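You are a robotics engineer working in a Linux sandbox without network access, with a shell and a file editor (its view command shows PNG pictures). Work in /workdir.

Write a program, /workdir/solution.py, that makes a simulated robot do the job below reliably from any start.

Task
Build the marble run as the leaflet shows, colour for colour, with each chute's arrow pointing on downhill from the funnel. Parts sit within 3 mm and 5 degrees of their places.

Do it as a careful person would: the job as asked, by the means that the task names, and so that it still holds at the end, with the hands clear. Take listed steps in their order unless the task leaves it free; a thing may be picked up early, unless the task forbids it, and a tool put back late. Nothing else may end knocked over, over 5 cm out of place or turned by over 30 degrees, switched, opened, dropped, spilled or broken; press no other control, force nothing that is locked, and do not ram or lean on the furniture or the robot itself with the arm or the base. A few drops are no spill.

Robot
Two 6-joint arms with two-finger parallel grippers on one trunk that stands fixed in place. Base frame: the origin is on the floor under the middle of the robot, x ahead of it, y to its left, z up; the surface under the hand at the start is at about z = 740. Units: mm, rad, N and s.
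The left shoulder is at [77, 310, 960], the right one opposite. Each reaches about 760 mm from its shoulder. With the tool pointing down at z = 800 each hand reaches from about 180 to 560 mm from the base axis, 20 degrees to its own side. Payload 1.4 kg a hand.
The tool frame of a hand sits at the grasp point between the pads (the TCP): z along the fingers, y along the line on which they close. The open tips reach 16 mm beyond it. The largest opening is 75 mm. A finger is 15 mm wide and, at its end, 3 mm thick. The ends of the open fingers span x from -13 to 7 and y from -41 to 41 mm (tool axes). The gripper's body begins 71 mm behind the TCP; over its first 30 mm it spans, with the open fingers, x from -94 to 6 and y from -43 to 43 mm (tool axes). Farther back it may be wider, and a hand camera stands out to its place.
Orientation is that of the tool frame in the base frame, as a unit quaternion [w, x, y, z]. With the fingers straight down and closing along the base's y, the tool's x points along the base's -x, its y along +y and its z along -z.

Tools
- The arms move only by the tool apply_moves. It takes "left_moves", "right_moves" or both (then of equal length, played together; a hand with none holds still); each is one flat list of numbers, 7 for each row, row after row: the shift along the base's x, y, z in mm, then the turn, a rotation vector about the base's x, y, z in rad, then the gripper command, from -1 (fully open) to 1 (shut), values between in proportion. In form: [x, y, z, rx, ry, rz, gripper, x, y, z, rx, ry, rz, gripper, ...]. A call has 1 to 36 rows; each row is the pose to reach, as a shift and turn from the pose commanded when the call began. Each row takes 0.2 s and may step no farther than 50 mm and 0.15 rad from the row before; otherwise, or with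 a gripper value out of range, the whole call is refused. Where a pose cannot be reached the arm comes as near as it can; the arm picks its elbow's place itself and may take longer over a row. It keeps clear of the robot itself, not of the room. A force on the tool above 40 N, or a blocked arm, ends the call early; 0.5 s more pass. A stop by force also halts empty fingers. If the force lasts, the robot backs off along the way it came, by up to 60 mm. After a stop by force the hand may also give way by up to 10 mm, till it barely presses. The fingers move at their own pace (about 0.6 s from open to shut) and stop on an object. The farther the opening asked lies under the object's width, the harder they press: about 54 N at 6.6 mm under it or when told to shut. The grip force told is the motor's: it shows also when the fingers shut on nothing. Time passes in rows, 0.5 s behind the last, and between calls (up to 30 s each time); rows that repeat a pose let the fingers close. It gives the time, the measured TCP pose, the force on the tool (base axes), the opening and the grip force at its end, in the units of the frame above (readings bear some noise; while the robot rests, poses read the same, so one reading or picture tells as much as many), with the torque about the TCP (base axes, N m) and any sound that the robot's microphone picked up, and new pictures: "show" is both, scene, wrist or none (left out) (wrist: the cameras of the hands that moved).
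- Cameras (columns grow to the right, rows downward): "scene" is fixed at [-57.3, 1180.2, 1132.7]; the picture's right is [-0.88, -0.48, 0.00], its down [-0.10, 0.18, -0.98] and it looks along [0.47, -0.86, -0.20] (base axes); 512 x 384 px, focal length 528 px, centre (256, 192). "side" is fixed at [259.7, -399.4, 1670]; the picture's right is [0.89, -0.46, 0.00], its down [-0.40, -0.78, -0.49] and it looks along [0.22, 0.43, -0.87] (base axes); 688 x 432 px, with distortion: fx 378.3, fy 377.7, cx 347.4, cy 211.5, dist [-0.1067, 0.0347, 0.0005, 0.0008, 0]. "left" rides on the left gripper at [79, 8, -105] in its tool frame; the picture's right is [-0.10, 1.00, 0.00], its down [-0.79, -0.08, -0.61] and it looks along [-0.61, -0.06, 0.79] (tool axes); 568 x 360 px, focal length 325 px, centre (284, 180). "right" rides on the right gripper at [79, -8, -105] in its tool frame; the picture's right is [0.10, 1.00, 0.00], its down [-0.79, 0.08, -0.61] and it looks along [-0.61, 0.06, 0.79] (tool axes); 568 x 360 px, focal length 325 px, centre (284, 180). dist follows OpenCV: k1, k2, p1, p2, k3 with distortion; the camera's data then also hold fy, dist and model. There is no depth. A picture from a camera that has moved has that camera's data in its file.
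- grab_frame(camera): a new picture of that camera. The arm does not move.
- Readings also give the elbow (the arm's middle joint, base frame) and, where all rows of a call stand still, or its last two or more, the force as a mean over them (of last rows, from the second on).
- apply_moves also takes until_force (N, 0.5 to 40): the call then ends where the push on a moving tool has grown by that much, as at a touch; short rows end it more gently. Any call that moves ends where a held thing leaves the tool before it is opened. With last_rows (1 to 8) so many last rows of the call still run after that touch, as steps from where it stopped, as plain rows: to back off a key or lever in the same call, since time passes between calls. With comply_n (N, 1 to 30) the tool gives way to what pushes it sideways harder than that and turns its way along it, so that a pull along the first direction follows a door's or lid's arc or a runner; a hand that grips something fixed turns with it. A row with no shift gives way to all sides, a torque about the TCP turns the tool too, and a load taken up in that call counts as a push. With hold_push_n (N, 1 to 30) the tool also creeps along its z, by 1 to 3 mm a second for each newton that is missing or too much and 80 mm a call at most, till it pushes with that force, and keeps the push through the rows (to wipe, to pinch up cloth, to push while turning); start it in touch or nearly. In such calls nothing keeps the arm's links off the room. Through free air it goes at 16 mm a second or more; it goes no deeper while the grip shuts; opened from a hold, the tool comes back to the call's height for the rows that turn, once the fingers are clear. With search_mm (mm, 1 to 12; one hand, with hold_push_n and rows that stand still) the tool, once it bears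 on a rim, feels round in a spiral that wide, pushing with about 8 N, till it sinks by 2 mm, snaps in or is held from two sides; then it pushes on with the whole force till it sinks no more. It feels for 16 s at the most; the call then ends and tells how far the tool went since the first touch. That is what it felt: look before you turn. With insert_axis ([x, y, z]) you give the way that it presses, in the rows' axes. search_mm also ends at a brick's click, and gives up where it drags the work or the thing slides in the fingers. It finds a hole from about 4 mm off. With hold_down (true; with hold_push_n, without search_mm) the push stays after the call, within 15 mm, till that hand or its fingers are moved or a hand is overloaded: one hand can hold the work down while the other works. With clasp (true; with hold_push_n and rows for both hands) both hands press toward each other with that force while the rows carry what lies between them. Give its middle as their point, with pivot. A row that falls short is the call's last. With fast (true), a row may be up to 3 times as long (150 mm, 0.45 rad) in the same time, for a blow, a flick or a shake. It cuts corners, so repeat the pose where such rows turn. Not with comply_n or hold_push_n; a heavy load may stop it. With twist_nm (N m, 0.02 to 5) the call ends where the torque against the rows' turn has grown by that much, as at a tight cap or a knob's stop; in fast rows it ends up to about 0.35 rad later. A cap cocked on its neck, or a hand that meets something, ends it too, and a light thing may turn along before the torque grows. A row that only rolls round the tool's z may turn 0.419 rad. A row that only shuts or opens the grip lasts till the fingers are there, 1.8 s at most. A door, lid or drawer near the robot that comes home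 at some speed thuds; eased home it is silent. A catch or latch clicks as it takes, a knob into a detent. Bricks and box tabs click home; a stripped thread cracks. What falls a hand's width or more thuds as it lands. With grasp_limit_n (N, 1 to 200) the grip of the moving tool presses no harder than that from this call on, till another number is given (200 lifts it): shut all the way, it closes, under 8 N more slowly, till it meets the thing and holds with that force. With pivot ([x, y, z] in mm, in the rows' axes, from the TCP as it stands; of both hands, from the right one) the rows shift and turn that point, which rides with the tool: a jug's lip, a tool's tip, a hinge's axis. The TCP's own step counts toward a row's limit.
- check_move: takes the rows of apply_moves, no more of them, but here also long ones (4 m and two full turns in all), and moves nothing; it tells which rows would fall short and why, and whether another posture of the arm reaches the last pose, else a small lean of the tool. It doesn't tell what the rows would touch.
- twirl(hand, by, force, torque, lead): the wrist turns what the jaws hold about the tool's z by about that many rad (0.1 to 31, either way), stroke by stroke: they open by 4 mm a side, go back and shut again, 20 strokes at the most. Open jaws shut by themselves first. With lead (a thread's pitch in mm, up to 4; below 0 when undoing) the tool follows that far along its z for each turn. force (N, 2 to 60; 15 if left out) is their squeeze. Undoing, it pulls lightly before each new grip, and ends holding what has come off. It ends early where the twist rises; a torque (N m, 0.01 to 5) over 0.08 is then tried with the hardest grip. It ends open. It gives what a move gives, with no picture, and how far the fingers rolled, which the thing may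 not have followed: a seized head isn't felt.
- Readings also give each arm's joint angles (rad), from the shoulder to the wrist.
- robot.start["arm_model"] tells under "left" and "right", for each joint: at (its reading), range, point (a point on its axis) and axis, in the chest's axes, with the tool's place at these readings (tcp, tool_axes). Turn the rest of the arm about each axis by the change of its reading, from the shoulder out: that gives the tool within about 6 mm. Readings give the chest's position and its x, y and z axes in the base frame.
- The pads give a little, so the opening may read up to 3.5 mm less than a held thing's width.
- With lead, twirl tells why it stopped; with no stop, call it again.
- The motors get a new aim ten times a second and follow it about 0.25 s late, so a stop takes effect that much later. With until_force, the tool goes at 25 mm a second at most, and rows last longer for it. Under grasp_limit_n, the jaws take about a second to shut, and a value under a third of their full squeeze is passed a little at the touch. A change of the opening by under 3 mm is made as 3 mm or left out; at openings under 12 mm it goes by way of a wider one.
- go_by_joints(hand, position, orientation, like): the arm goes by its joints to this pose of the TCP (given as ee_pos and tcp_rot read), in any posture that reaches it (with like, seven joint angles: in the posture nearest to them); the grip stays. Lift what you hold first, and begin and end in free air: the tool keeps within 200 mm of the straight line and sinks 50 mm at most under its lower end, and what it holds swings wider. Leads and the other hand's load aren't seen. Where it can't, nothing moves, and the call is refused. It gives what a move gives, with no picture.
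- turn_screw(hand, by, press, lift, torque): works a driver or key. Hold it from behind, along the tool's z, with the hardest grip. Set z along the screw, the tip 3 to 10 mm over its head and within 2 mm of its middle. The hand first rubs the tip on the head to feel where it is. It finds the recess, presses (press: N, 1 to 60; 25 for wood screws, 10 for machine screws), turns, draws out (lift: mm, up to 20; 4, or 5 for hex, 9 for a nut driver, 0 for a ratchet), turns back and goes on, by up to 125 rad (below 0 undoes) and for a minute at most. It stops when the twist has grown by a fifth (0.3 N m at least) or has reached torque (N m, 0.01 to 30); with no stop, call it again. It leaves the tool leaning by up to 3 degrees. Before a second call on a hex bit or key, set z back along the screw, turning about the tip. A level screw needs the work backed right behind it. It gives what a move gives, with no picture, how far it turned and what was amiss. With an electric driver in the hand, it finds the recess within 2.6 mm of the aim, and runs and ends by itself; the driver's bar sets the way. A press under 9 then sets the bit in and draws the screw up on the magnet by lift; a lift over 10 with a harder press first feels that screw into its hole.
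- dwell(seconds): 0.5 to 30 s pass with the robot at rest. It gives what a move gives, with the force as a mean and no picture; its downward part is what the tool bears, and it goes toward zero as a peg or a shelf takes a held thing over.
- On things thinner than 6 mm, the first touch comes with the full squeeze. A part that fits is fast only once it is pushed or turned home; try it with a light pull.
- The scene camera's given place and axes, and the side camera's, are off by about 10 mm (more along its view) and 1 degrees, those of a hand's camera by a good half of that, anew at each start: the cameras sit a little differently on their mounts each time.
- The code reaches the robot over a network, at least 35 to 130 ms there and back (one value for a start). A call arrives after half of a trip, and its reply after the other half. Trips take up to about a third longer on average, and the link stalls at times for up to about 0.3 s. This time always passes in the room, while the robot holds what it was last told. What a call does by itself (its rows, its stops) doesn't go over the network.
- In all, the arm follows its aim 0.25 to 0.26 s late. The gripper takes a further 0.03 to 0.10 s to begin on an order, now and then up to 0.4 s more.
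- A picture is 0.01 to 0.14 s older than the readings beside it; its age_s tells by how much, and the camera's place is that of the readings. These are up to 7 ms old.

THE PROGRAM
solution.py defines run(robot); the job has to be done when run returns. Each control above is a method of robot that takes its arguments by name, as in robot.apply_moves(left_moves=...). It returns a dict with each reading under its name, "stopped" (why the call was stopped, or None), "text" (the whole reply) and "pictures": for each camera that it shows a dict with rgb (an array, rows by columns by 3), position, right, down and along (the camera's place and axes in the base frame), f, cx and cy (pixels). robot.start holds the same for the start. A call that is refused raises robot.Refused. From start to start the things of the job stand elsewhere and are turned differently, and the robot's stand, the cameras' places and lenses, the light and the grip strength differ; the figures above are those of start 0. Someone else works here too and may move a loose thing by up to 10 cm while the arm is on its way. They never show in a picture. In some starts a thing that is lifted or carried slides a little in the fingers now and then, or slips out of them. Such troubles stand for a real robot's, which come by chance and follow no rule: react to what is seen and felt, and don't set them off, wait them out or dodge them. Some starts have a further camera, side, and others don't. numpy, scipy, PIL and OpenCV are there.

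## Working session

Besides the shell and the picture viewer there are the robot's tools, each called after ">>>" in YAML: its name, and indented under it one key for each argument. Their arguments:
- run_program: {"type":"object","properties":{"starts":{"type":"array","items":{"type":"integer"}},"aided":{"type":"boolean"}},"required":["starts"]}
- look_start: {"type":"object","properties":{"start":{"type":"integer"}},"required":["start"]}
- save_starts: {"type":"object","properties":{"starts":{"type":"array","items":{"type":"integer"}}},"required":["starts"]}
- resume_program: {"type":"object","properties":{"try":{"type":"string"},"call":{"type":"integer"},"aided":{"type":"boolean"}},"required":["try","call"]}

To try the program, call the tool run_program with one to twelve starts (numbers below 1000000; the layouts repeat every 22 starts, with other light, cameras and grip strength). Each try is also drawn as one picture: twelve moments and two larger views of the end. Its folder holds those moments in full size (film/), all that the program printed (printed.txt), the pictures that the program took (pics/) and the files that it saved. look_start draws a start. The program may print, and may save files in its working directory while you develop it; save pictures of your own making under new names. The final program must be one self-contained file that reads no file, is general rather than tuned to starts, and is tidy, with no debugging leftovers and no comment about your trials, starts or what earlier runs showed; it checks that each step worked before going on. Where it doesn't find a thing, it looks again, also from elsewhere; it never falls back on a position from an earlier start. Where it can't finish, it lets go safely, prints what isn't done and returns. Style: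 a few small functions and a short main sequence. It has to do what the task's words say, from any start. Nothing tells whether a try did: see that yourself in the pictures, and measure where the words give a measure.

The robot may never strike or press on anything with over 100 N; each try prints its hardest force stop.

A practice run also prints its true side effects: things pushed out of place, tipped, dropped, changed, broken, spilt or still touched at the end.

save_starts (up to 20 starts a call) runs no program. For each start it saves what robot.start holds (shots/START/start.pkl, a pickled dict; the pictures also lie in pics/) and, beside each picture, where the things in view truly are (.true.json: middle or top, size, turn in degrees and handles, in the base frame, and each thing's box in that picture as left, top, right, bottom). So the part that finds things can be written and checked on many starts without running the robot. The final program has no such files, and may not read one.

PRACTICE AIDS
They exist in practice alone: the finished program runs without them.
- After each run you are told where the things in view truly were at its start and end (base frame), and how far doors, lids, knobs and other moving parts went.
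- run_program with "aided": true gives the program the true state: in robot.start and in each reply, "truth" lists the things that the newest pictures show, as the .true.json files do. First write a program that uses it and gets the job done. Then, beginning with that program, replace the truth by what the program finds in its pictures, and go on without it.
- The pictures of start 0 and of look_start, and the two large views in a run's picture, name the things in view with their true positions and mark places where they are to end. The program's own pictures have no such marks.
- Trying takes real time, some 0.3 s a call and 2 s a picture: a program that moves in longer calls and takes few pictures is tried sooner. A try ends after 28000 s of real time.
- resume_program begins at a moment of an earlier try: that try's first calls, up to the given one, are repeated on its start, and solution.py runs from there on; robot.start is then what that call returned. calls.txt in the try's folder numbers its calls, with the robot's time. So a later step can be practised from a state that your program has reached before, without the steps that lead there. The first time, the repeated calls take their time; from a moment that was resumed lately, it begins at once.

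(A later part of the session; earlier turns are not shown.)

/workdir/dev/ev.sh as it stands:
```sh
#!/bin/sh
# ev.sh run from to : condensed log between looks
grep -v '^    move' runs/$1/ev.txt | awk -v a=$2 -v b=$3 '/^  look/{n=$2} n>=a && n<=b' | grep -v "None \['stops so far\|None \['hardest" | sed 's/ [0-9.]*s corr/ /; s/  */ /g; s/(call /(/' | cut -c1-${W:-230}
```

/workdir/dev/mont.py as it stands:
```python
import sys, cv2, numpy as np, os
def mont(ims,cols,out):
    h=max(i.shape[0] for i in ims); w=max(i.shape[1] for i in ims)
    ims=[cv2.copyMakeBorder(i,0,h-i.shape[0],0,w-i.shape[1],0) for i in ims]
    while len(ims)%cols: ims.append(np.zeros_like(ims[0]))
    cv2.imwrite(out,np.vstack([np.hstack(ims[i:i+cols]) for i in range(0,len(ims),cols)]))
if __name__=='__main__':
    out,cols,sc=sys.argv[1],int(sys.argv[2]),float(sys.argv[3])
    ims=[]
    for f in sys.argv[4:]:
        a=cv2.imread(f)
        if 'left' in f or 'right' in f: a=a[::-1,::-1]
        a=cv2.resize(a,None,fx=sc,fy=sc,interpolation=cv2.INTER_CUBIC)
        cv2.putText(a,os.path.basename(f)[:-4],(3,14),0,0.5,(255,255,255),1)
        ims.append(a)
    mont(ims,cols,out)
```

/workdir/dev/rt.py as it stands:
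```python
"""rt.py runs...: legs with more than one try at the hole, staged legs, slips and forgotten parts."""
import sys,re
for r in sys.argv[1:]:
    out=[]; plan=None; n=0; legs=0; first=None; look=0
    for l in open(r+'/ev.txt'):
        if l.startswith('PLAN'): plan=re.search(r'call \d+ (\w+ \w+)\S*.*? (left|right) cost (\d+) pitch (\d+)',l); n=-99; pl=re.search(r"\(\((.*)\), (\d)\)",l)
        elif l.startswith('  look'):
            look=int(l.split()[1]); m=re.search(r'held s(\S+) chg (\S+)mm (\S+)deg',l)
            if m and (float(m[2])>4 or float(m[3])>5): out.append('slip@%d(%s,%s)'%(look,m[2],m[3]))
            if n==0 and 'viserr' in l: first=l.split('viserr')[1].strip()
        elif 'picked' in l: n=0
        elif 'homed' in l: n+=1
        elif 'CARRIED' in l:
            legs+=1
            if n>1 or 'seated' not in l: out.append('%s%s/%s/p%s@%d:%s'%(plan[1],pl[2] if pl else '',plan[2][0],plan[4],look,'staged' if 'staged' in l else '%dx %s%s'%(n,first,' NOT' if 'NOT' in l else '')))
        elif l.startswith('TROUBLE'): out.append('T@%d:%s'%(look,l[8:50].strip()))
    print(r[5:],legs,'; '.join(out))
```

>>> run_program:
  starts: [88,89,90,91,92,93,94,95,96,97,98,99]
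  aided: true

```text
start 88: the program ran to its end; ended at 736 s after 433 calls; force stops 0; side effects: none; picture: runs/031_start88/film.png
truly, at the start (base frame, mm): marble run base middle [574.0, 42.0, 755.0], turned -95.0 degrees; red column middle [483.0, 208.0, 769.0], turned -56.0 degrees; red column middle [692.0, -102.0, 769.0], turned -77.0 degrees; red column middle [470.0, 402.0, 769.0], turned -125.0 degrees; blue column middle [470.0, -121.0, 769.0], turned -103.0 degrees; blue column middle [417.0, 285.0, 769.0], turned -98.0 degrees; yellow column middle [468.0, -290.0, 769.0], turned -98.0 degrees; green column middle [554.0, 213.0, 769.0], turned -90.0 degrees; orange chute middle [615.0, 252.0, 769.0], turned -82.0 degrees; purple chute middle [548.0, -204.0, 769.0], turned 96.0 degrees; teal chute middle [619.0, -158.0, 769.0], turned -82.0 degrees; yellow funnel middle [713.0, 284.0, 768.0], turned -110.0 degrees; pink turret middle [478.0, -214.0, 768.0], turned -77.0 degrees; pink turret middle [493.0, 284.0, 768.0], turned -65.0 degrees; pink turret middle [740.0, -203.0, 768.0], turned -61.0 degrees
truly, at the end (base frame, mm): marble run base middle [549.0, 40.0, 755.0], turned -101.0 degrees; red column middle [613.0, 83.0, 837.0], turned -68.0 degrees; red column middle [613.0, 83.0, 885.0], turned -74.0 degrees; red column middle [613.0, 83.0, 789.0], turned -168.0 degrees; blue column middle [593.0, -24.0, 789.0], turned -111.0 degrees; blue column middle [593.0, -25.0, 837.0], turned -131.0 degrees; yellow column middle [484.0, -4.0, 789.0], turned -71.0 degrees; green column middle [506.0, 104.0, 789.0], turned -109.0 degrees; orange chute middle [604.0, 30.0, 933.0], turned -100.0 degrees; purple chute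 middle [539.0, -14.0, 885.0], turned 169.0 degrees; teal chute middle [495.0, 50.0, 837.0], turned 79.0 degrees; yellow funnel middle [614.0, 84.0, 980.0], turned -137.0 degrees; pink turret middle [486.0, -3.0, 932.0], turned -55.0 degrees; pink turret middle [506.0, 104.0, 884.0], turned -87.0 degrees; pink turret middle [594.0, -24.0, 980.0], turned -35.0 degrees
calls 433 robot time 735.9 real 592 cpu 77

start 89: the program ran to its end; ended at 746 s after 418 calls; force stops 0; side effects: none; picture: runs/031_start89/film.png
truly, at the start (base frame, mm): marble run base middle [603.0, 48.0, 755.0], turned -114.0 degrees; red column middle [425.0, 99.0, 769.0], turned -64.0 degrees; red column middle [737.0, -120.0, 769.0], turned -89.0 degrees; red column middle [486.0, 360.0, 769.0], turned -85.0 degrees; blue column middle [421.0, -101.0, 769.0], turned -92.0 degrees; blue column middle [465.0, 286.0, 769.0], turned -95.0 degrees; yellow column middle [489.0, -332.0, 769.0], turned -76.0 degrees; green column middle [521.0, 218.0, 769.0], turned -110.0 degrees; orange chute middle [609.0, 301.0, 769.0], turned -85.0 degrees; purple chute middle [533.0, -220.0, 769.0], turned 93.0 degrees; teal chute middle [628.0, -184.0, 769.0], turned -95.0 degrees; yellow funnel middle [730.0, 249.0, 768.0], turned -73.0 degrees; pink turret middle [456.0, -238.0, 768.0], turned -73.0 degrees; pink turret middle [541.0, 281.0, 768.0], turned -86.0 degrees; pink turret middle [733.0, -198.0, 768.0], turned -93.0 degrees
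truly, at the end (base frame, mm): marble run base middle [575.0, 43.0, 755.0], turned -116.0 degrees; red column middle [648.0, 68.0, 837.0], turned -58.0 degrees; red column middle [648.0, 68.0, 789.0], turned -45.0 degrees; red column middle [648.0, 68.0, 885.0], turned -113.0 degrees; blue column middle [600.0, -30.0, 789.0], turned -89.0 degrees; blue column middle [600.0, -30.0, 837.0], turned -121.0 degrees; yellow column middle [501.0, 17.0, 789.0], turned -42.0 degrees; green column middle [549.0, 116.0, 789.0], turned -133.0 degrees; orange chute middle [624.0, 19.0, 933.0], turned -116.0 degrees; purple chute middle [550.0, -7.0, 885.0], turned 154.0 degrees; teal chute middle [525.0, 67.0, 837.0], turned 64.0 degrees; yellow funnel middle [649.0, 69.0, 980.0], turned -87.0 degrees; pink turret middle [500.0, 17.0, 932.0], turned -42.0 degrees; pink turret middle [549.0, 116.0, 884.0], turned -102.0 degrees; pink turret middle [600.0, -30.0, 980.0], turned -77.0 degrees
Trouble: the teal chute is not where it was
calls 418 robot time 745.8 real 610 cpu 78

start 90: the program ran to its end; ended at 763 s after 421 calls; force stops 0; side effects: none; picture: runs/031_start90/film.png
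truly, at the start (base frame, mm): marble run base middle [609.0, 53.0, 755.0], turned -110.0 degrees; red column middle [435.0, 122.0, 769.0], turned -104.0 degrees; red column middle [689.0, -108.0, 769.0], turned -60.0 degrees; red column middle [450.0, 395.0, 769.0], turned -114.0 degrees; blue column middle [435.0, -33.0, 769.0], turned -84.0 degrees; blue column middle [467.0, 295.0, 769.0], turned -60.0 degrees; yellow column middle [456.0, -271.0, 769.0], turned -71.0 degrees; green column middle [495.0, 223.0, 769.0], turned -94.0 degrees; orange chute middle [603.0, 276.0, 769.0], turned -96.0 degrees; purple chute middle [517.0, -174.0, 769.0], turned 90.0 degrees; teal chute middle [581.0, -213.0, 769.0], turned -86.0 degrees; yellow funnel middle [694.0, 280.0, 768.0], turned -102.0 degrees; pink turret middle [414.0, -136.0, 768.0], turned -96.0 degrees; pink turret middle [417.0, 204.0, 768.0], turned -78.0 degrees; pink turret middle [747.0, -218.0, 768.0], turned -120.0 degrees
truly, at the end (base frame, mm): marble run base middle [579.0, 49.0, 755.0], turned -113.0 degrees; red column middle [651.0, 78.0, 789.0], turned -109.0 degrees; red column middle [650.0, 78.0, 885.0], turned -57.0 degrees; red column middle [650.0, 78.0, 837.0], turned -148.0 degrees; blue column middle [608.0, -23.0, 837.0], turned -95.0 degrees; blue column middle [608.0, -23.0, 789.0], turned -91.0 degrees; yellow column middle [507.0, 20.0, 789.0], turned -39.0 degrees; green column middle [550.0, 121.0, 789.0], turned -99.0 degrees; orange chute middle [629.0, 28.0, 933.0], turned -113.0 degrees; purple chute middle [557.0, -1.0, 885.0], turned 157.0 degrees; teal chute middle [528.0, 71.0, 837.0], turned 67.0 degrees; yellow funnel middle [651.0, 78.0, 980.0], turned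 -118.0 degrees; pink turret middle [507.0, 21.0, 932.0], turned -76.0 degrees; pink turret middle [551.0, 121.0, 884.0], turned -72.0 degrees; pink turret middle [608.0, -22.0, 980.0], turned -94.0 degrees
calls 421 robot time 762.6 real 669 cpu 81

start 91: the program ran to its end; ended at 749 s after 422 calls; force stops 0; side effects: none; picture: runs/031_start91/film.png
truly, at the start (base frame, mm): marble run base middle [571.0, 51.0, 755.0], turned -91.0 degrees; red column middle [484.0, 225.0, 769.0], turned -100.0 degrees; red column middle [723.0, 21.0, 769.0], turned -65.0 degrees; red column middle [539.0, 400.0, 769.0], turned -111.0 degrees; blue column middle [499.0, -85.0, 769.0], turned -78.0 degrees; blue column middle [476.0, 289.0, 769.0], turned -106.0 degrees; yellow column middle [515.0, -310.0, 769.0], turned -68.0 degrees; green column middle [544.0, 223.0, 769.0], turned -101.0 degrees; orange chute middle [612.0, 307.0, 769.0], turned -99.0 degrees; purple chute middle [534.0, -196.0, 769.0], turned 84.0 degrees; teal chute middle [600.0, -210.0, 769.0], turned -87.0 degrees; yellow funnel middle [723.0, 270.0, 768.0], turned -76.0 degrees; pink turret middle [406.0, -162.0, 768.0], turned -94.0 degrees; pink turret middle [540.0, 290.0, 768.0], turned -90.0 degrees; pink turret middle [701.0, -218.0, 768.0], turned -92.0 degrees
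truly, at the end (base frame, mm): marble run base middle [536.0, 50.0, 755.0], turned -100.0 degrees; red column middle [599.0, 95.0, 837.0], turned -119.0 degrees; red column middle [599.0, 95.0, 789.0], turned -71.0 degrees; red column middle [599.0, 95.0, 885.0], turned -142.0 degrees; blue column middle [581.0, -13.0, 789.0], turned -75.0 degrees; blue column middle [582.0, -13.0, 837.0], turned -131.0 degrees; yellow column middle [473.0, 5.0, 789.0], turned -51.0 degrees; green column middle [491.0, 113.0, 789.0], turned -119.0 degrees; orange chute middle [590.0, 40.0, 933.0], turned -98.0 degrees; purple chute middle [528.0, -5.0, 885.0], turned 171.0 degrees; teal chute middle [482.0, 59.0, 837.0], turned 81.0 degrees; yellow funnel middle [598.0, 94.0, 980.0], turned -102.0 degrees; pink turret middle [474.0, 3.0, 932.0], turned -80.0 degrees; pink turret middle [491.0, 113.0, 884.0], turned -103.0 degrees; pink turret middle [583.0, -14.0, 980.0], turned -64.0 degrees
calls 422 robot time 748.9 real 672 cpu 80

start 92: the program ran to its end; ended at 728 s after 400 calls; force stops 0; side effects: none; picture: runs/031_start92/film.png
truly, at the start (base frame, mm): marble run base middle [569.0, 44.0, 755.0], turned -79.0 degrees; red column middle [452.0, 227.0, 769.0], turned -123.0 degrees; red column middle [602.0, -103.0, 769.0], turned -88.0 degrees; red column middle [494.0, 396.0, 769.0], turned -77.0 degrees; blue column middle [462.0, -115.0, 769.0], turned -82.0 degrees; blue column middle [413.0, 320.0, 769.0], turned -89.0 degrees; yellow column middle [478.0, -271.0, 769.0], turned -68.0 degrees; green column middle [550.0, 204.0, 769.0], turned -82.0 degrees; orange chute middle [605.0, 328.0, 769.0], turned -87.0 degrees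; purple chute middle [539.0, -180.0, 769.0], turned 88.0 degrees; teal chute middle [618.0, -225.0, 769.0], turned -92.0 degrees; yellow funnel middle [685.0, 271.0, 768.0], turned -96.0 degrees; pink turret middle [465.0, -183.0, 768.0], turned -73.0 degrees; pink turret middle [535.0, 320.0, 768.0], turned -66.0 degrees; pink turret middle [724.0, -227.0, 768.0], turned -60.0 degrees
truly, at the end (base frame, mm): marble run base middle [534.0, 40.0, 755.0], turned -88.0 degrees; red column middle [586.0, 97.0, 885.0], turned -123.0 degrees; red column middle [586.0, 97.0, 837.0], turned -61.0 degrees; red column middle [587.0, 96.0, 789.0], turned -120.0 degrees; blue column middle [590.0, -13.0, 837.0], turned -88.0 degrees; blue column middle [591.0, -13.0, 789.0], turned -125.0 degrees; yellow column middle [480.0, -16.0, 789.0], turned -53.0 degrees; green column middle [478.0, 94.0, 789.0], turned -104.0 degrees; orange chute middle [587.0, 43.0, 933.0], turned -88.0 degrees; purple chute middle [535.0, -14.0, 885.0], turned -179.0 degrees; teal chute middle [479.0, 39.0, 837.0], turned 91.0 degrees; yellow funnel middle [585.0, 98.0, 980.0], turned -110.0 degrees; pink turret middle [480.0, -15.0, 932.0], turned -54.0 degrees; pink turret middle [478.0, 94.0, 884.0], turned -93.0 degrees; pink turret middle [589.0, -12.0, 980.0], turned -35.0 degrees
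calls 400 robot time 727.6 real 616 cpu 76

start 93: the program ran to its end; ended at 749 s after 398 calls; force stops 0; side effects: none; picture: runs/031_start93/film.png
truly, at the start (base frame, mm): marble run base middle [592.0, -7.0, 755.0], turned -94.0 degrees; red column middle [421.0, 116.0, 769.0], turned -84.0 degrees; red column middle [684.0, -181.0, 769.0], turned -117.0 degrees; red column middle [517.0, 318.0, 769.0], turned -105.0 degrees; blue column middle [414.0, -55.0, 769.0], turned -85.0 degrees; blue column middle [454.0, 284.0, 769.0], turned -115.0 degrees; yellow column middle [409.0, -307.0, 769.0], turned -94.0 degrees; green column middle [500.0, 152.0, 769.0], turned -76.0 degrees; orange chute middle [616.0, 219.0, 769.0], turned -98.0 degrees; purple chute middle [533.0, -231.0, 769.0], turned 83.0 degrees; teal chute middle [609.0, -198.0, 769.0], turned -92.0 degrees; yellow funnel middle [709.0, 202.0, 768.0], turned -71.0 degrees; pink turret middle [445.0, -242.0, 768.0], turned -64.0 degrees; pink turret middle [501.0, 219.0, 768.0], turned -81.0 degrees; pink turret middle [683.0, -248.0, 768.0], turned -75.0 degrees
truly, at the end (base frame, mm): marble run base middle [561.0, -8.0, 755.0], turned -85.0 degrees; red column middle [611.0, 51.0, 789.0], turned -68.0 degrees; red column middle [611.0, 52.0, 885.0], turned -57.0 degrees; red column middle [611.0, 51.0, 837.0], turned -117.0 degrees; blue column middle [620.0, -58.0, 789.0], turned -86.0 degrees; blue column middle [621.0, -58.0, 837.0], turned -124.0 degrees; yellow column middle [511.0, -67.0, 789.0], turned -59.0 degrees; green column middle [502.0, 43.0, 789.0], turned -86.0 degrees; orange chute middle [616.0, -3.0, 933.0], turned -85.0 degrees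; purple chute middle [566.0, -62.0, 885.0], turned -175.0 degrees; teal chute middle [507.0, -12.0, 837.0], turned 94.0 degrees; yellow funnel middle [611.0, 52.0, 980.0], turned -87.0 degrees; pink turret middle [512.0, -66.0, 932.0], turned -42.0 degrees; pink turret middle [503.0, 42.0, 884.0], turned -108.0 degrees; pink turret middle [621.0, -58.0, 980.0], turned -54.0 degrees
calls 398 robot time 748.8 real 611 cpu 75

start 94: the program ran to its end; ended at 827 s after 468 calls; force stops 0; side effects: none; picture: runs/031_start94/film.png
truly, at the start (base frame, mm): marble run base middle [626.0, 50.0, 755.0], turned -110.0 degrees; red column middle [462.0, 239.0, 769.0], turned -88.0 degrees; red column middle [749.0, -110.0, 769.0], turned -80.0 degrees; red column middle [475.0, 378.0, 769.0], turned -91.0 degrees; blue column middle [446.0, -25.0, 769.0], turned -61.0 degrees; blue column middle [415.0, 319.0, 769.0], turned -76.0 degrees; yellow column middle [424.0, -265.0, 769.0], turned -82.0 degrees; green column middle [457.0, 150.0, 769.0], turned -80.0 degrees; orange chute middle [615.0, 269.0, 769.0], turned -94.0 degrees; purple chute middle [536.0, -206.0, 769.0], turned 103.0 degrees; teal chute middle [619.0, -173.0, 769.0], turned -80.0 degrees; yellow funnel middle [700.0, 277.0, 768.0], turned -101.0 degrees; pink turret middle [424.0, -162.0, 768.0], turned -104.0 degrees; pink turret middle [553.0, 232.0, 768.0], turned -89.0 degrees; pink turret middle [772.0, -194.0, 768.0], turned -64.0 degrees
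truly, at the end (base frame, mm): marble run base middle [599.0, 45.0, 755.0], turned -113.0 degrees; red column middle [671.0, 73.0, 789.0], turned -109.0 degrees; red column middle [671.0, 73.0, 885.0], turned -65.0 degrees; red column middle [671.0, 73.0, 837.0], turned -125.0 degrees; blue column middle [628.0, -27.0, 789.0], turned -75.0 degrees; blue column middle [627.0, -27.0, 837.0], turned -111.0 degrees; yellow column middle [526.0, 15.0, 789.0], turned -59.0 degrees; green column middle [570.0, 116.0, 789.0], turned -74.0 degrees; orange chute middle [649.0, 22.0, 933.0], turned -113.0 degrees; purple chute middle [577.0, -6.0, 885.0], turned 157.0 degrees; teal chute middle [548.0, 66.0, 837.0], turned 67.0 degrees; yellow funnel middle [671.0, 73.0, 980.0], turned -118.0 degrees; pink turret middle [627.0, -28.0, 980.0], turned -101.0 degrees; pink turret middle [571.0, 116.0, 884.0], turned -102.0 degrees; pink turret middle [526.0, 15.0, 932.0], turned -39.0 degrees
calls 468 robot time 826.8 real 690 cpu 106

start 95: the program ran to its end; ended at 770 s after 445 calls; force stops 0; side effects: none; picture: runs/031_start95/film.png
truly, at the start (base frame, mm): marble run base middle [546.0, 67.0, 755.0], turned -99.0 degrees; red column middle [406.0, 228.0, 769.0], turned -117.0 degrees; red column middle [692.0, -113.0, 769.0], turned -103.0 degrees; red column middle [526.0, 397.0, 769.0], turned -85.0 degrees; blue column middle [456.0, -100.0, 769.0], turned -63.0 degrees; blue column middle [473.0, 329.0, 769.0], turned -83.0 degrees; yellow column middle [436.0, -260.0, 769.0], turned -66.0 degrees; green column middle [472.0, 226.0, 769.0], turned -89.0 degrees; orange chute middle [622.0, 269.0, 769.0], turned -96.0 degrees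; purple chute middle [539.0, -163.0, 769.0], turned 87.0 degrees; teal chute middle [614.0, -225.0, 769.0], turned -90.0 degrees; yellow funnel middle [708.0, 234.0, 768.0], turned -86.0 degrees; pink turret middle [467.0, -166.0, 768.0], turned -101.0 degrees; pink turret middle [547.0, 309.0, 768.0], turned -77.0 degrees; pink turret middle [753.0, -189.0, 768.0], turned -110.0 degrees
truly, at the end (base frame, mm): marble run base middle [552.0, 62.0, 755.0], turned -98.0 degrees; red column middle [614.0, 109.0, 789.0], turned -123.0 degrees; red column middle [614.0, 110.0, 885.0], turned -97.0 degrees; red column middle [614.0, 109.0, 837.0], turned -116.0 degrees; blue column middle [599.0, 0.0, 837.0], turned -43.0 degrees; blue column middle [599.0, 0.0, 789.0], turned -116.0 degrees; yellow column middle [490.0, 16.0, 789.0], turned -38.0 degrees; green column middle [505.0, 125.0, 789.0], turned -107.0 degrees; orange chute middle [606.0, 56.0, 933.0], turned -98.0 degrees; purple chute middle [544.0, 8.0, 885.0], turned 172.0 degrees; teal chute middle [498.0, 70.0, 837.0], turned 82.0 degrees; yellow funnel middle [613.0, 111.0, 980.0], turned -97.0 degrees; pink turret middle [490.0, 16.0, 932.0], turned -81.0 degrees; pink turret middle [506.0, 124.0, 884.0], turned -104.0 degrees; pink turret middle [599.0, 2.0, 980.0], turned -92.0 degrees
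calls 445 robot time 769.7 real 652 cpu 77

start 96: the program ran to its end; ended at 805 s after 450 calls; force stops 0; side effects: none; picture: runs/031_start96/film.png
truly, at the start (base frame, mm): marble run base middle [590.0, 24.0, 755.0], turned -89.0 degrees; red column middle [472.0, 232.0, 769.0], turned -67.0 degrees; red column middle [750.0, -21.0, 769.0], turned -117.0 degrees; red column middle [514.0, 379.0, 769.0], turned -119.0 degrees; blue column middle [407.0, -39.0, 769.0], turned -58.0 degrees; blue column middle [439.0, 325.0, 769.0], turned -106.0 degrees; yellow column middle [403.0, -139.0, 769.0], turned -82.0 degrees; green column middle [532.0, 171.0, 769.0], turned -87.0 degrees; orange chute middle [602.0, 274.0, 769.0], turned -91.0 degrees; purple chute middle [550.0, -200.0, 769.0], turned 92.0 degrees; teal chute middle [617.0, -174.0, 769.0], turned -99.0 degrees; yellow funnel middle [721.0, 204.0, 768.0], turned -101.0 degrees; pink turret middle [482.0, -169.0, 768.0], turned -101.0 degrees; pink turret middle [525.0, 314.0, 768.0], turned -104.0 degrees; pink turret middle [764.0, -168.0, 768.0], turned -91.0 degrees
truly, at the end (base frame, mm): marble run base middle [557.0, 27.0, 755.0], turned -98.0 degrees; red column middle [619.0, 74.0, 837.0], turned -85.0 degrees; red column middle [619.0, 73.0, 789.0], turned -132.0 degrees; red column middle [619.0, 74.0, 885.0], turned -161.0 degrees; blue column middle [604.0, -35.0, 837.0], turned -74.0 degrees; blue column middle [604.0, -35.0, 789.0], turned -147.0 degrees; yellow column middle [495.0, -19.0, 789.0], turned -81.0 degrees; green column middle [511.0, 90.0, 789.0], turned -103.0 degrees; orange chute middle [611.0, 19.0, 933.0], turned -98.0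 degrees; purple chute middle [550.0, -26.0, 885.0], turned 171.0 degrees; teal chute middle [503.0, 36.0, 837.0], turned 81.0 degrees; yellow funnel middle [618.0, 74.0, 980.0], turned -116.0 degrees; pink turret middle [496.0, -17.0, 932.0], turned -82.0 degrees; pink turret middle [512.0, 90.0, 884.0], turned -122.0 degrees; pink turret middle [604.0, -35.0, 980.0], turned -71.0 degrees
calls 450 robot time 804.8 real 683 cpu 91

start 97: the program ran to its end; ended at 837 s after 459 calls; force stops 0; side effects: none; picture: runs/031_start97/film.png
truly, at the start (base frame, mm): marble run base middle [631.0, 60.0, 755.0], turned -96.0 degrees; red column middle [470.0, 214.0, 769.0], turned -69.0 degrees; red column middle [716.0, -87.0, 769.0], turned -82.0 degrees; red column middle [471.0, 356.0, 769.0], turned -105.0 degrees; blue column middle [463.0, 1.0, 769.0], turned -88.0 degrees; blue column middle [535.0, 358.0, 769.0], turned -72.0 degrees; yellow column middle [400.0, -250.0, 769.0], turned -74.0 degrees; green column middle [539.0, 232.0, 769.0], turned -96.0 degrees; orange chute middle [614.0, 265.0, 769.0], turned -101.0 degrees; purple chute middle [535.0, -205.0, 769.0], turned 77.0 degrees; teal chute middle [616.0, -198.0, 769.0], turned -85.0 degrees; yellow funnel middle [708.0, 256.0, 768.0], turned -92.0 degrees; pink turret middle [406.0, -86.0, 768.0], turned -74.0 degrees; pink turret middle [540.0, 290.0, 768.0], turned -90.0 degrees; pink turret middle [738.0, -221.0, 768.0], turned -77.0 degrees
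truly, at the end (base frame, mm): marble run base middle [609.0, 52.0, 755.0], turned -100.0 degrees; red column middle [671.0, 98.0, 837.0], turned -76.0 degrees; red column middle [670.0, 98.0, 885.0], turned -75.0 degrees; red column middle [671.0, 97.0, 789.0], turned -130.0 degrees; blue column middle [655.0, -11.0, 837.0], turned -99.0 degrees; blue column middle [654.0, -11.0, 789.0], turned -110.0 degrees; yellow column middle [546.0, 7.0, 789.0], turned -56.0 degrees; green column middle [564.0, 116.0, 789.0], turned -138.0 degrees; orange chute middle [663.0, 44.0, 933.0], turned -98.0 degrees; purple chute middle [600.0, -2.0, 885.0], turned 171.0 degrees; teal chute middle [555.0, 62.0, 837.0], turned 81.0 degrees; yellow funnel middle [670.0, 98.0, 980.0], turned -105.0 degrees; pink turret middle [546.0, 8.0, 932.0], turned -58.0 degrees; pink turret middle [564.0, 116.0, 884.0], turned -124.0 degrees; pink turret middle [655.0, -10.0, 980.0], turned -61.0 degrees
calls 459 robot time 836.7 real 693 cpu 89

start 98: the program ran to its end; ended at 879 s after 484 calls; force stops 0; side effects: none; picture: runs/031_start98/film.png
truly, at the start (base frame, mm): marble run base middle [580.0, 50.0, 755.0], turned -69.0 degrees; red column middle [465.0, 215.0, 769.0], turned -110.0 degrees; red column middle [694.0, -130.0, 769.0], turned -125.0 degrees; red column middle [525.0, 370.0, 769.0], turned -93.0 degrees; blue column middle [406.0, 8.0, 769.0], turned -100.0 degrees; blue column middle [402.0, 280.0, 769.0], turned -107.0 degrees; yellow column middle [450.0, -252.0, 769.0], turned -90.0 degrees; green column middle [533.0, 210.0, 769.0], turned -105.0 degrees; orange chute middle [617.0, 270.0, 769.0], turned -99.0 degrees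; purple chute middle [548.0, -212.0, 769.0], turned 100.0 degrees; teal chute middle [619.0, -171.0, 769.0], turned -84.0 degrees; yellow funnel middle [718.0, 243.0, 768.0], turned -88.0 degrees; pink turret middle [418.0, -88.0, 768.0], turned -94.0 degrees; pink turret middle [542.0, 277.0, 768.0], turned -91.0 degrees; pink turret middle [704.0, -220.0, 768.0], turned -100.0 degrees
truly, at the end (base frame, mm): marble run base middle [550.0, 39.0, 755.0], turned -77.0 degrees; red column middle [592.0, 105.0, 789.0], turned -127.0 degrees; red column middle [593.0, 105.0, 885.0], turned -102.0 degrees; red column middle [592.0, 105.0, 837.0], turned -128.0 degrees; blue column middle [616.0, -2.0, 837.0], turned -89.0 degrees; blue column middle [616.0, -2.0, 789.0], turned -142.0 degrees; yellow column middle [509.0, -26.0, 789.0], turned -73.0 degrees; green column middle [485.0, 81.0, 789.0], turned -137.0 degrees; orange chute middle [605.0, 52.0, 933.0], turned -77.0 degrees; purple chute middle [563.0, -14.0, 885.0], turned -167.0 degrees; teal chute middle [497.0, 28.0, 837.0], turned 103.0 degrees; yellow funnel middle [592.0, 106.0, 980.0], turned -106.0 degrees; pink turret middle [510.0, -26.0, 932.0], turned -92.0 degrees; pink turret middle [486.0, 81.0, 884.0], turned -123.0 degrees; pink turret middle [618.0, -1.0, 980.0], turned -74.0 degrees
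Trouble: the red column is not where it was
Trouble: stopped in row 8 (right hand): the held thing left the tool; the commanded pose is now the measured one
Trouble: the teal chute is not where it was
calls 484 robot time 878.9 real 723 cpu 106

start 99: the program ran to its end; ended at 816 s after 479 calls; force stops 0; side effects: none; picture: runs/031_start99/film.png
truly, at the start (base frame, mm): marble run base middle [570.0, 57.0, 755.0], turned -80.0 degrees; red column middle [485.0, 223.0, 769.0], turned -74.0 degrees; red column middle [689.0, -93.0, 769.0], turned -119.0 degrees; red column middle [534.0, 356.0, 769.0], turned -91.0 degrees; blue column middle [450.0, -126.0, 769.0], turned -118.0 degrees; blue column middle [409.0, 284.0, 769.0], turned -83.0 degrees; yellow column middle [450.0, -257.0, 769.0], turned -64.0 degrees; green column middle [559.0, 213.0, 769.0], turned -96.0 degrees; orange chute middle [626.0, 288.0, 769.0], turned -95.0 degrees; purple chute middle [543.0, -212.0, 769.0], turned 86.0 degrees; teal chute middle [625.0, -149.0, 769.0], turned -88.0 degrees; yellow funnel middle [706.0, 225.0, 768.0], turned -90.0 degrees; pink turret middle [417.0, -190.0, 768.0], turned -92.0 degrees; pink turret middle [493.0, 287.0, 768.0], turned -92.0 degrees; pink turret middle [712.0, -224.0, 768.0], turned -111.0 degrees
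truly, at the end (base frame, mm): marble run base middle [540.0, 53.0, 755.0], turned -89.0 degrees; red column middle [593.0, 109.0, 837.0], turned -97.0 degrees; red column middle [593.0, 109.0, 885.0], turned -82.0 degrees; red column middle [593.0, 109.0, 789.0], turned -127.0 degrees; blue column middle [597.0, 0.0, 837.0], turned -98.0 degrees; blue column middle [596.0, 0.0, 789.0], turned -113.0 degrees; yellow column middle [486.0, -3.0, 789.0], turned -29.0 degrees; green column middle [484.0, 107.0, 789.0], turned -117.0 degrees; orange chute middle [595.0, 55.0, 933.0], turned -87.0 degrees; purple chute middle [542.0, -2.0, 885.0], turned -178.0 degrees; teal chute middle [485.0, 52.0, 837.0], turned 92.0 degrees; yellow funnel middle [593.0, 109.0, 980.0], turned -103.0 degrees; pink turret middle [488.0, -3.0, 932.0], turned -69.0 degrees; pink turret middle [484.0, 106.0, 884.0], turned -111.0 degrees; pink turret middle [598.0, 0.0, 980.0], turned -91.0 degrees
calls 479 robot time 815.9 real 667 cpu 82
```

```bash
cd /workdir; export OPENBLAS_NUM_THREADS=1; python dev/rt.py runs/031_*;  python dev/fin3.py runs/031_*; python dev/ho.py runs/031_*; grep -n -B12 -A40 'held thing left' runs/031_start98/ev.txt | grep -v 'move\|stops so far: 1.\]$' | cut -c1-260 | head -70
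```

```text
031_start88 15 red column0/l/p38@17:2x [-0.6 -1.5 -0.8]; blue column0/r/p45@27:2x [ 1.2 -1.2 -0.1]; teal chute/r/p27@77:staged
031_start89 15 green column0/l/p31@42:2x [ 0.1 -0.2 -1.1]; T@65:the teal chute is not where it was; teal chute/r/p27@74:staged; slip@77(6.0,3.7)
031_start90 15 yellow column0/r/p31@33:2x [ 1.  -0.7  0.3]; green column0/l/p31@46:2x [ 0.3 -1.  -0.7]; teal chute/r/p27@74:staged
031_start91 15 teal chute/r/p45@75:staged; slip@96(22.5,21.2); pink turret3/l/p38@143:3x [-3.5 -4.3  1.4]
031_start92 15 blue column0/l/p52@20:2x [ 1.6  2.5 -1.6]; teal chute/r/p27@70:staged
031_start93 15 red column0/l/p48@14:2x [-0.1 -1.  -1.1]; green column0/l/p31@39:2x [-0.2 -0.6  0.1]; teal chute/r/p27@70:staged
031_start94 15 red column0/l/p52@18:3x [ 0.1 -0.3 -0.9]; green column0/l/p31@52:5x [ 0.4 -1.4 -1.3]; slip@83(9.8,4.5); teal chute/r/p36@87:staged; slip@91(8.8,5.1); slip@156(4.1,3.1)
031_start95 15 red column0/l/p38@16:3x [-0.8 -2.3 -0.4]; blue column0/l/p38@36:5x [-0.  -1.4  0.3]; teal chute/r/p27@77:staged
031_start96 16 teal chute/r/p27@12:staged; teal chute/r/p18@82:staged
031_start97 16 yellow column0/r/p38@40:5x [ 1.5 -2.1 -0.2]; green column0/l/p31@52:2x [-1.5 -0.6 -0.8]; teal chute/r/p36@80:staged; red column/r/p58@95:staged
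031_start98 16 T@6:the red column is not where it was; T@71:stopped in row 8 (right hand): the held th; slip@76(4.1,2.6); purple chute/r/p27@80:staged; T@81:the teal chute is not where it was; teal chute/r/p40@89:staged
031_start99 15 red column0/l/p38@22:5x [-0.9 -0.8 -0.7]; yellow column0/r/p31@47:3x [ 0.6 -2.4 -0.3]; slip@85(5.6,3.5); teal chute/r/p27@88:staged; slip@113(9.8,8.0)
red    column 0 left 0.8 held [ 0.09 -0.04  0.83] [0.22 0.27] free [ 0.06 -0.08] end [-0.29  0.31] [0.32 0.32] worst [0.8 0.8 1.2]
blue   column 0 left 0.7 held [0.13 0.14 0.92] [0.34 0.32] free [0.   0.07] end [ 0.06 -0.03] [0.29 0.39] worst [0.7 0.7 0.7]
yellow column 0 left 0.0 held [0.33 0.02 1.17] [0.47 0.22] free [0.13 0.02] end [0.04 0.05] [0.42 0.18] worst [0.5 0.6 0.8]
green  column 0 left 1.0 held [0.29 0.09 1.17] [0.31 0.34] free [0.18 0.11] end [ 0.17 -0.14] [0.26 0.35] worst [0.6 0.6 0.7]
blue   column 1 left 0.7 held [0.28 0.19 0.83] [1.14 0.36] free [-0.1   0.02] end [ 0.16 -0.2 ] [0.55 0.41] worst [1.  1.1 1.1]
red    column 1 left 0.9 held [-0.07  0.4   1.17] [0.83 0.54] free [-0.25  0.19] end [-0.42  0.36] [0.47 0.39] worst [1.1 1.3 1.6]
teal   chute  1 left 0.4 held [ 1.18 -0.15  0.92] [0.88 0.57] free [0.42 0.11] end [ 0.21 -0.  ] [0.35 0.39] worst [0.9 0.9 0.9]
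red    column 2 left 0.4 held [-0.54  0.28  1.08] [1.61 0.72] free [-0.61  0.2 ] end [-0.51  0.13] [0.81 0.45] worst [1.1 1.6 2.3]
purple chute  2 left 0.0 held [1.49 0.3  0.83] [0.86 0.46] free [0.66 0.13] end [0.3  0.11] [0.54 0.57] worst [1.  1.3 1.5]
orange chute  3 left 1.0 held [0.15 0.15 1.42] [1.89 0.7 ] free [-0.11  0.03] end [-0.32 -0.26] [0.79 0.7 ] worst [1.2 1.5 2.4]
pink   turret 4 left 0.0 held [0.98 0.22 1.42] [1.66 1.04] free [ 0.72 -0.12] end [0.83 0.32] [0.94 0.86] worst [2.  2.  2.3]
pink   turret 2 left 1.0 held [1.32 0.08 1.17] [0.82 0.74] free [ 0.95 -0.09] end [ 0.74 -0.11] [0.46 0.46] worst [1.4 1.4 1.4]
pink   turret 3 left 0.2 held [1.28 0.16 1.08] [1.35 1.1 ] free [ 0.67 -0.03] end [0.74 0.05] [1.13 0.79] worst [1.9 2.3 2.6]
yellow funnel 4 left 1.0 held [-0.74  0.    1.75] [0.98 0.76] free [-0.8  -0.15] end [-0.8  -0.15] [1.05 0.79] worst [2.3 2.3 2.9]
('chute', 0, True) 36 mean [ 0.9 -0.1] sd [1.5 0.7]
('column', 0, True) 36 mean [-0.4 -0.3] sd [1.5 0.7]
('column0', 0, False) 16 mean [ 0.6 -0.2] sd [1.3 0.7]
('column0', 0, True) 32 mean [ 0.8 -0.1] sd [1.1 0.7]
('column0', 1, False) 7 mean [ 4.5 -0.1] sd [1.3 0.7]
('column0', 1, True) 9 mean [ 1.9 -0.1] sd [1.4 0.6]
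('column0', 2, False) 4 mean [-0.  0.] sd [0.4 0.9]
('column0', 2, True) 3 mean [ 0.1 -0. ] sd [2.2 0.7]
('column0', 3, False) 4 mean [4.6 0.1] sd [0.7 0.6]
('column0', 4, True) 4 mean [-2.6  0.3] sd [1.4 0.6]
('funnel', 0, True) 12 mean [-1.5  0. ] sd [1.4 0.9]
('turret', 0, False) 1 mean [ 5.  -0.6] sd [0. 0.]
('turret', 0, True) 35 mean [ 0.6 -0.4] sd [1.1 1.1]
('turret', 1, False) 1 mean [ 5.6 -1.4] sd [0. 0.]
('turret', 2, True) 1 mean [ 3.4 -1.8] sd [0. 0.]
194-   TOWED white base(551,35,740) yaw -77 strain 630
195-PLAN t346 call 185 teal chute(618,-175,739) right cost 11 pitch 36 z 60 to [460. 180. 740.] None margins 0.82 0.73
197-  look 69 (call 188) r 0.2s corr [-1.8  3.6  1.1] 0.4deg
199-  look 70 (call 190) r 0.2s corr [ 0.  -0.3 -0. ] 0.4deg
200-   homed 1.8 [-1.1  0.  -1.4]
201-   arrow 526
203-  look 71 (call 193) r 0.2s corr [-0.5 -0.6 -1.9] 0.2deg held s0.97 chg 1.3mm 0.5deg viserr [ 0.7 -0.5 -0.5]
204-   picked gap 34.7
205:   ! call 194 stopped in row 8 (right hand): the held thing left the tool; the commanded pose is now the measured one ['stopped in row 8 (right hand): the held thing left the tool; the commanded pose is now the measured one']
206:TROUBLE stopped in row 8 (right hand): the held thing left the tool; the commanded pose is now the measured one
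208-  look 72 (call 197) r 0.8s corr [0.7 0.  1.6] 0.4deg +teal chute(602,-132,757 tilt89)
209-PLAN t369 call 197 purple chute(547,-215,739) right cost 9 pitch 27 z 53 to [ 610. -330.  740.] None margins 1.04 1.02
211-  look 73 (call 200) r 0.5s corr [1.5 1.8 1.1] 0.3deg
213-  look 74 (call 202) r 0.5s corr [0.1 0.  0.3] 0.1deg ?white base a5845 v0.28 f0.68 s0.49
215-  look 75 (call 204) r 0.5s corr [ 0.  -0.5 -0.2] 0.0deg ?white base a5646 v0.27 f0.67 s0.49
216-   homed 0.5 [-0.2 -0.2  0.5]
217-   arrow 314
219-  look 76 (call 207) r 0.4s corr [-0.2 -0.8 -0.9] 0.1deg ?white base a6574 v0.40 f0.71 s0.54 held s0.94 chg 4.1mm 2.6deg viserr [0.9 0.8 0.8]
220-   picked gap 34.3
222-  look 77 (call 209) r 0.3s corr [-0.8  1.4  1.1] 0.2deg held s0.98 chg 0.3mm 0.2deg viserr [0.3 1.3 0.6]
224-  look 78 (call 211) r 0.3s corr [-0.7  1.2  0.7] 0.1deg held s0.97 chg 0.2mm 0.1deg viserr [ 1.1 -0.2  2.2]
226-  look 79 (call 213) r 0.3s corr [-0.3 -0.1 -0.2] 0.1deg ~teal chute(602,-132,757 tilt90)>teal chute(547,-148,757 tilt90) held s1.00 chg 0.4mm 0.3deg viserr [ 0.7 -0.2  1.9]
227-  look 80 (call 215) r 0.3s corr [-0.2 -0.1 -1. ] 0.2deg
229-   CARRIED purple chute(610,-328,740) staged 
230-PLAN t414 call 216 teal chute(547,-148,757 tilt90) right cost 21 pitch 110 z 47 to [ 490.  -299.   757.6] None margins 0.33 0.53
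232-  look 81 (call 219) r 0.5s corr [-0.9 -5.6 -0.1] 0.3deg ~teal chute(547,-148,757 tilt90)>teal chute(602,-132,757 tilt90)
233-TROUBLE the teal chute is not where it was
235-PLAN t426 call 220 teal chute(602,-132,757 tilt90) right cost 13 pitch 40 z 54 to [ 490. -300.  740.] None margins 1.04 0.59
237-  look 82 (call 223) r 0.6s corr [1.5 3.2 0.4] 0.3deg
239-  look 83 (call 225) r 0.5s corr [ 0.3  0.  -0.2] 0.1deg
241-  look 84 (call 227) r 0.5s corr [ 0.1 -0.6 -0.2] 0.1deg
242-   homed 0.4 [-0.3  0.3 -0.1]
243-   arrow 0
245-  look 85 (call 230) r 0.5s corr [-0.5  0.1 -0.7] 0.2deg ?white base a871 v0.01 f0.04 s0.00 held s0.84 chg 1.1mm 0.5deg
246-   picked gap 34.3
```

```bash
cd /workdir; sh dev/ev.sh 031_start91 93 99 | cut -c1-250; sh dev/ev.sh 031_start91 128 146 | cut -c1-250; python dev/mont.py tmp/m.png 2 1.0 runs/031_start91/v096.jpg runs/031_start91/v134.jpg runs/031_start91/v136.jpg runs/031_start91/v142.jpg
```

```text
 look 93 (254) r [-0.8 4.4 2.7] 0.9deg
 look 94 (256) r [-0.1 1.6 -0.1] 0.2deg
 homed 1.6 [ 0.6 -1.4 -0.6]
 arrow 728
 look 95 (259) r [-0.1 0.3 0. ] 0.1deg held s0.97 chg 1.0mm 1.2deg viserr [-0.1 -5.3 0.4]
 picked gap 34.2
 look 96 (261) r [ 1.3 -3.7 -0.5] 0.7deg held s0.97 chg 22.5mm 21.2deg
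 look 97 (263) r [-0.6 2.1 2.2] 0.4deg held s0.99 chg 0.6mm 0.3deg viserr [0.2 1.4 0. ]
 look 98 (265) r [-0.1 -0.6 0. ] 0.3deg ?pink turret a164 v0.14 f0.60 s0.57 held s0.95 chg 0.3mm 0.2deg viserr [-0.3 1. -0. ]
 look 99 (267) r [ 0.3 -0.5 -0.1] 0.1deg held s0.90 chg 0.1mm 0.2deg viserr [ 0.1 0.9 -0.2]
 look 128 (349) l [-0.1 -0.7 0.9] 0.1deg held s0.90 chg 0.2mm 0.1deg viserr [-0.8 0.5 0.1]
 look 129 (351) l [0.1 0.4 0.1] 0.1deg ~pink turret(492,112,856)>pink turret(492,112,855)
 CARRIED pink turret(492,112,855) seated [ 0.4 -0.8 -0.6]
PLAN t629 call 352 pink turret(408,-163,740) left cost 10 pitch 38 z 30 to [475.7 4.1 904.2] (('yellow',), 3) margins 0.98 1.02
 look 130 (355) l [ 0.9 1.1 -4.8] 0.3deg
 look 131 (357) l [-0. -0.1 0.3] 0.1deg
 homed 1.8 [ 1.5 -0.3 -0.9]
 look 132 (360) l [0. 0. 0.] 0.0deg held s0.89 chg 0.7mm 0.5deg viserr [ 0.8 -3.2 1.6]
 picked gap 42.3
 look 133 (362) l [-2.8 0.5 2.7] 0.3deg held s0.99 chg 0.2mm 0.3deg viserr [-3.4 -3.6 0.8]
 look 134 (364) l [-0.1 0. 1.4] 0.2deg held s0.97 chg 0.0mm 0.1deg viserr [-3.2 -3.2 1.4]
 look 135 (368) l [ 0.9 1.6 -0.7] 0.2deg held s1.00 chg 0.1mm 0.1deg viserr [-2.6 -3.9 1.3]
 look 136 (370) l [0. 0.2 0.1] 0.0deg held s1.00 chg 0.0mm 0.0deg viserr [-3.5 -4.3 1.4]
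 homed 0.1 [-0. -0. -0. -0.1 0. 0. ]
 look 137 (373) l [-0. -0.1 1.2] 0.1deg held s0.99 chg 0.0mm 0.0deg viserr [-3.2 -3.7 1.3]
 look 138 (376) l [ 0. 0. -0.2] 0.0deg held s0.97 chg 0.1mm 0.1deg viserr [-3.7 -3.7 1.1]
 look 139 (378) l [-0.5 -0.1 -1. ] 0.1deg held s0.97 chg 0.0mm 0.0deg viserr [-3.4 -3.9 1.5]
 homed 0.7 [ 0.7 -0.1 -0.1 0.1 0.1 0. ]
 look 140 (381) l [-0.1 0.2 0.6] 0.1deg held s1.00 chg 0.1mm 0.2deg viserr [-4.4 -5.2 1.2]
 look 141 (384) l [-0.3 -1. 0.4] 0.2deg held s0.97 chg 0.1mm 0.1deg viserr [-4.2 -4.6 1.8]
 homed 0.6 [ 0.6 0.2 -0. 0. 0.1 0. ]
 look 142 (387) l [-0. -0.2 -0.3] 0.2deg held s0.86 chg 0.4mm 0.2deg viserr [-3.3 -4.5 1.4]
 look 143 (389) l [ 1.3 -0.7 -0.2] 0.1deg ~pink turret(476,3,904)>pink turret(476,3,904)
 CARRIED pink turret(476,3,904) seated [-0.4 -0.7 0.7]
PLAN t684 call 390 yellow funnel(726,268,739) left cost 10 pitch 52 z 63 to [602.8 93.8 952.2] (('red',), 4) margins 0.70 0.87
 look 144 (393) l [ 2.6 -3.2 -0.7] 0.5deg
 look 145 (395) l [-0.2 1. -0. ] 0.3deg
 look 146 (398) l [-0.3 1.2 -0.7] 0.2deg
 homed 1.2 [ 0.9 -0.5 0.6]
```

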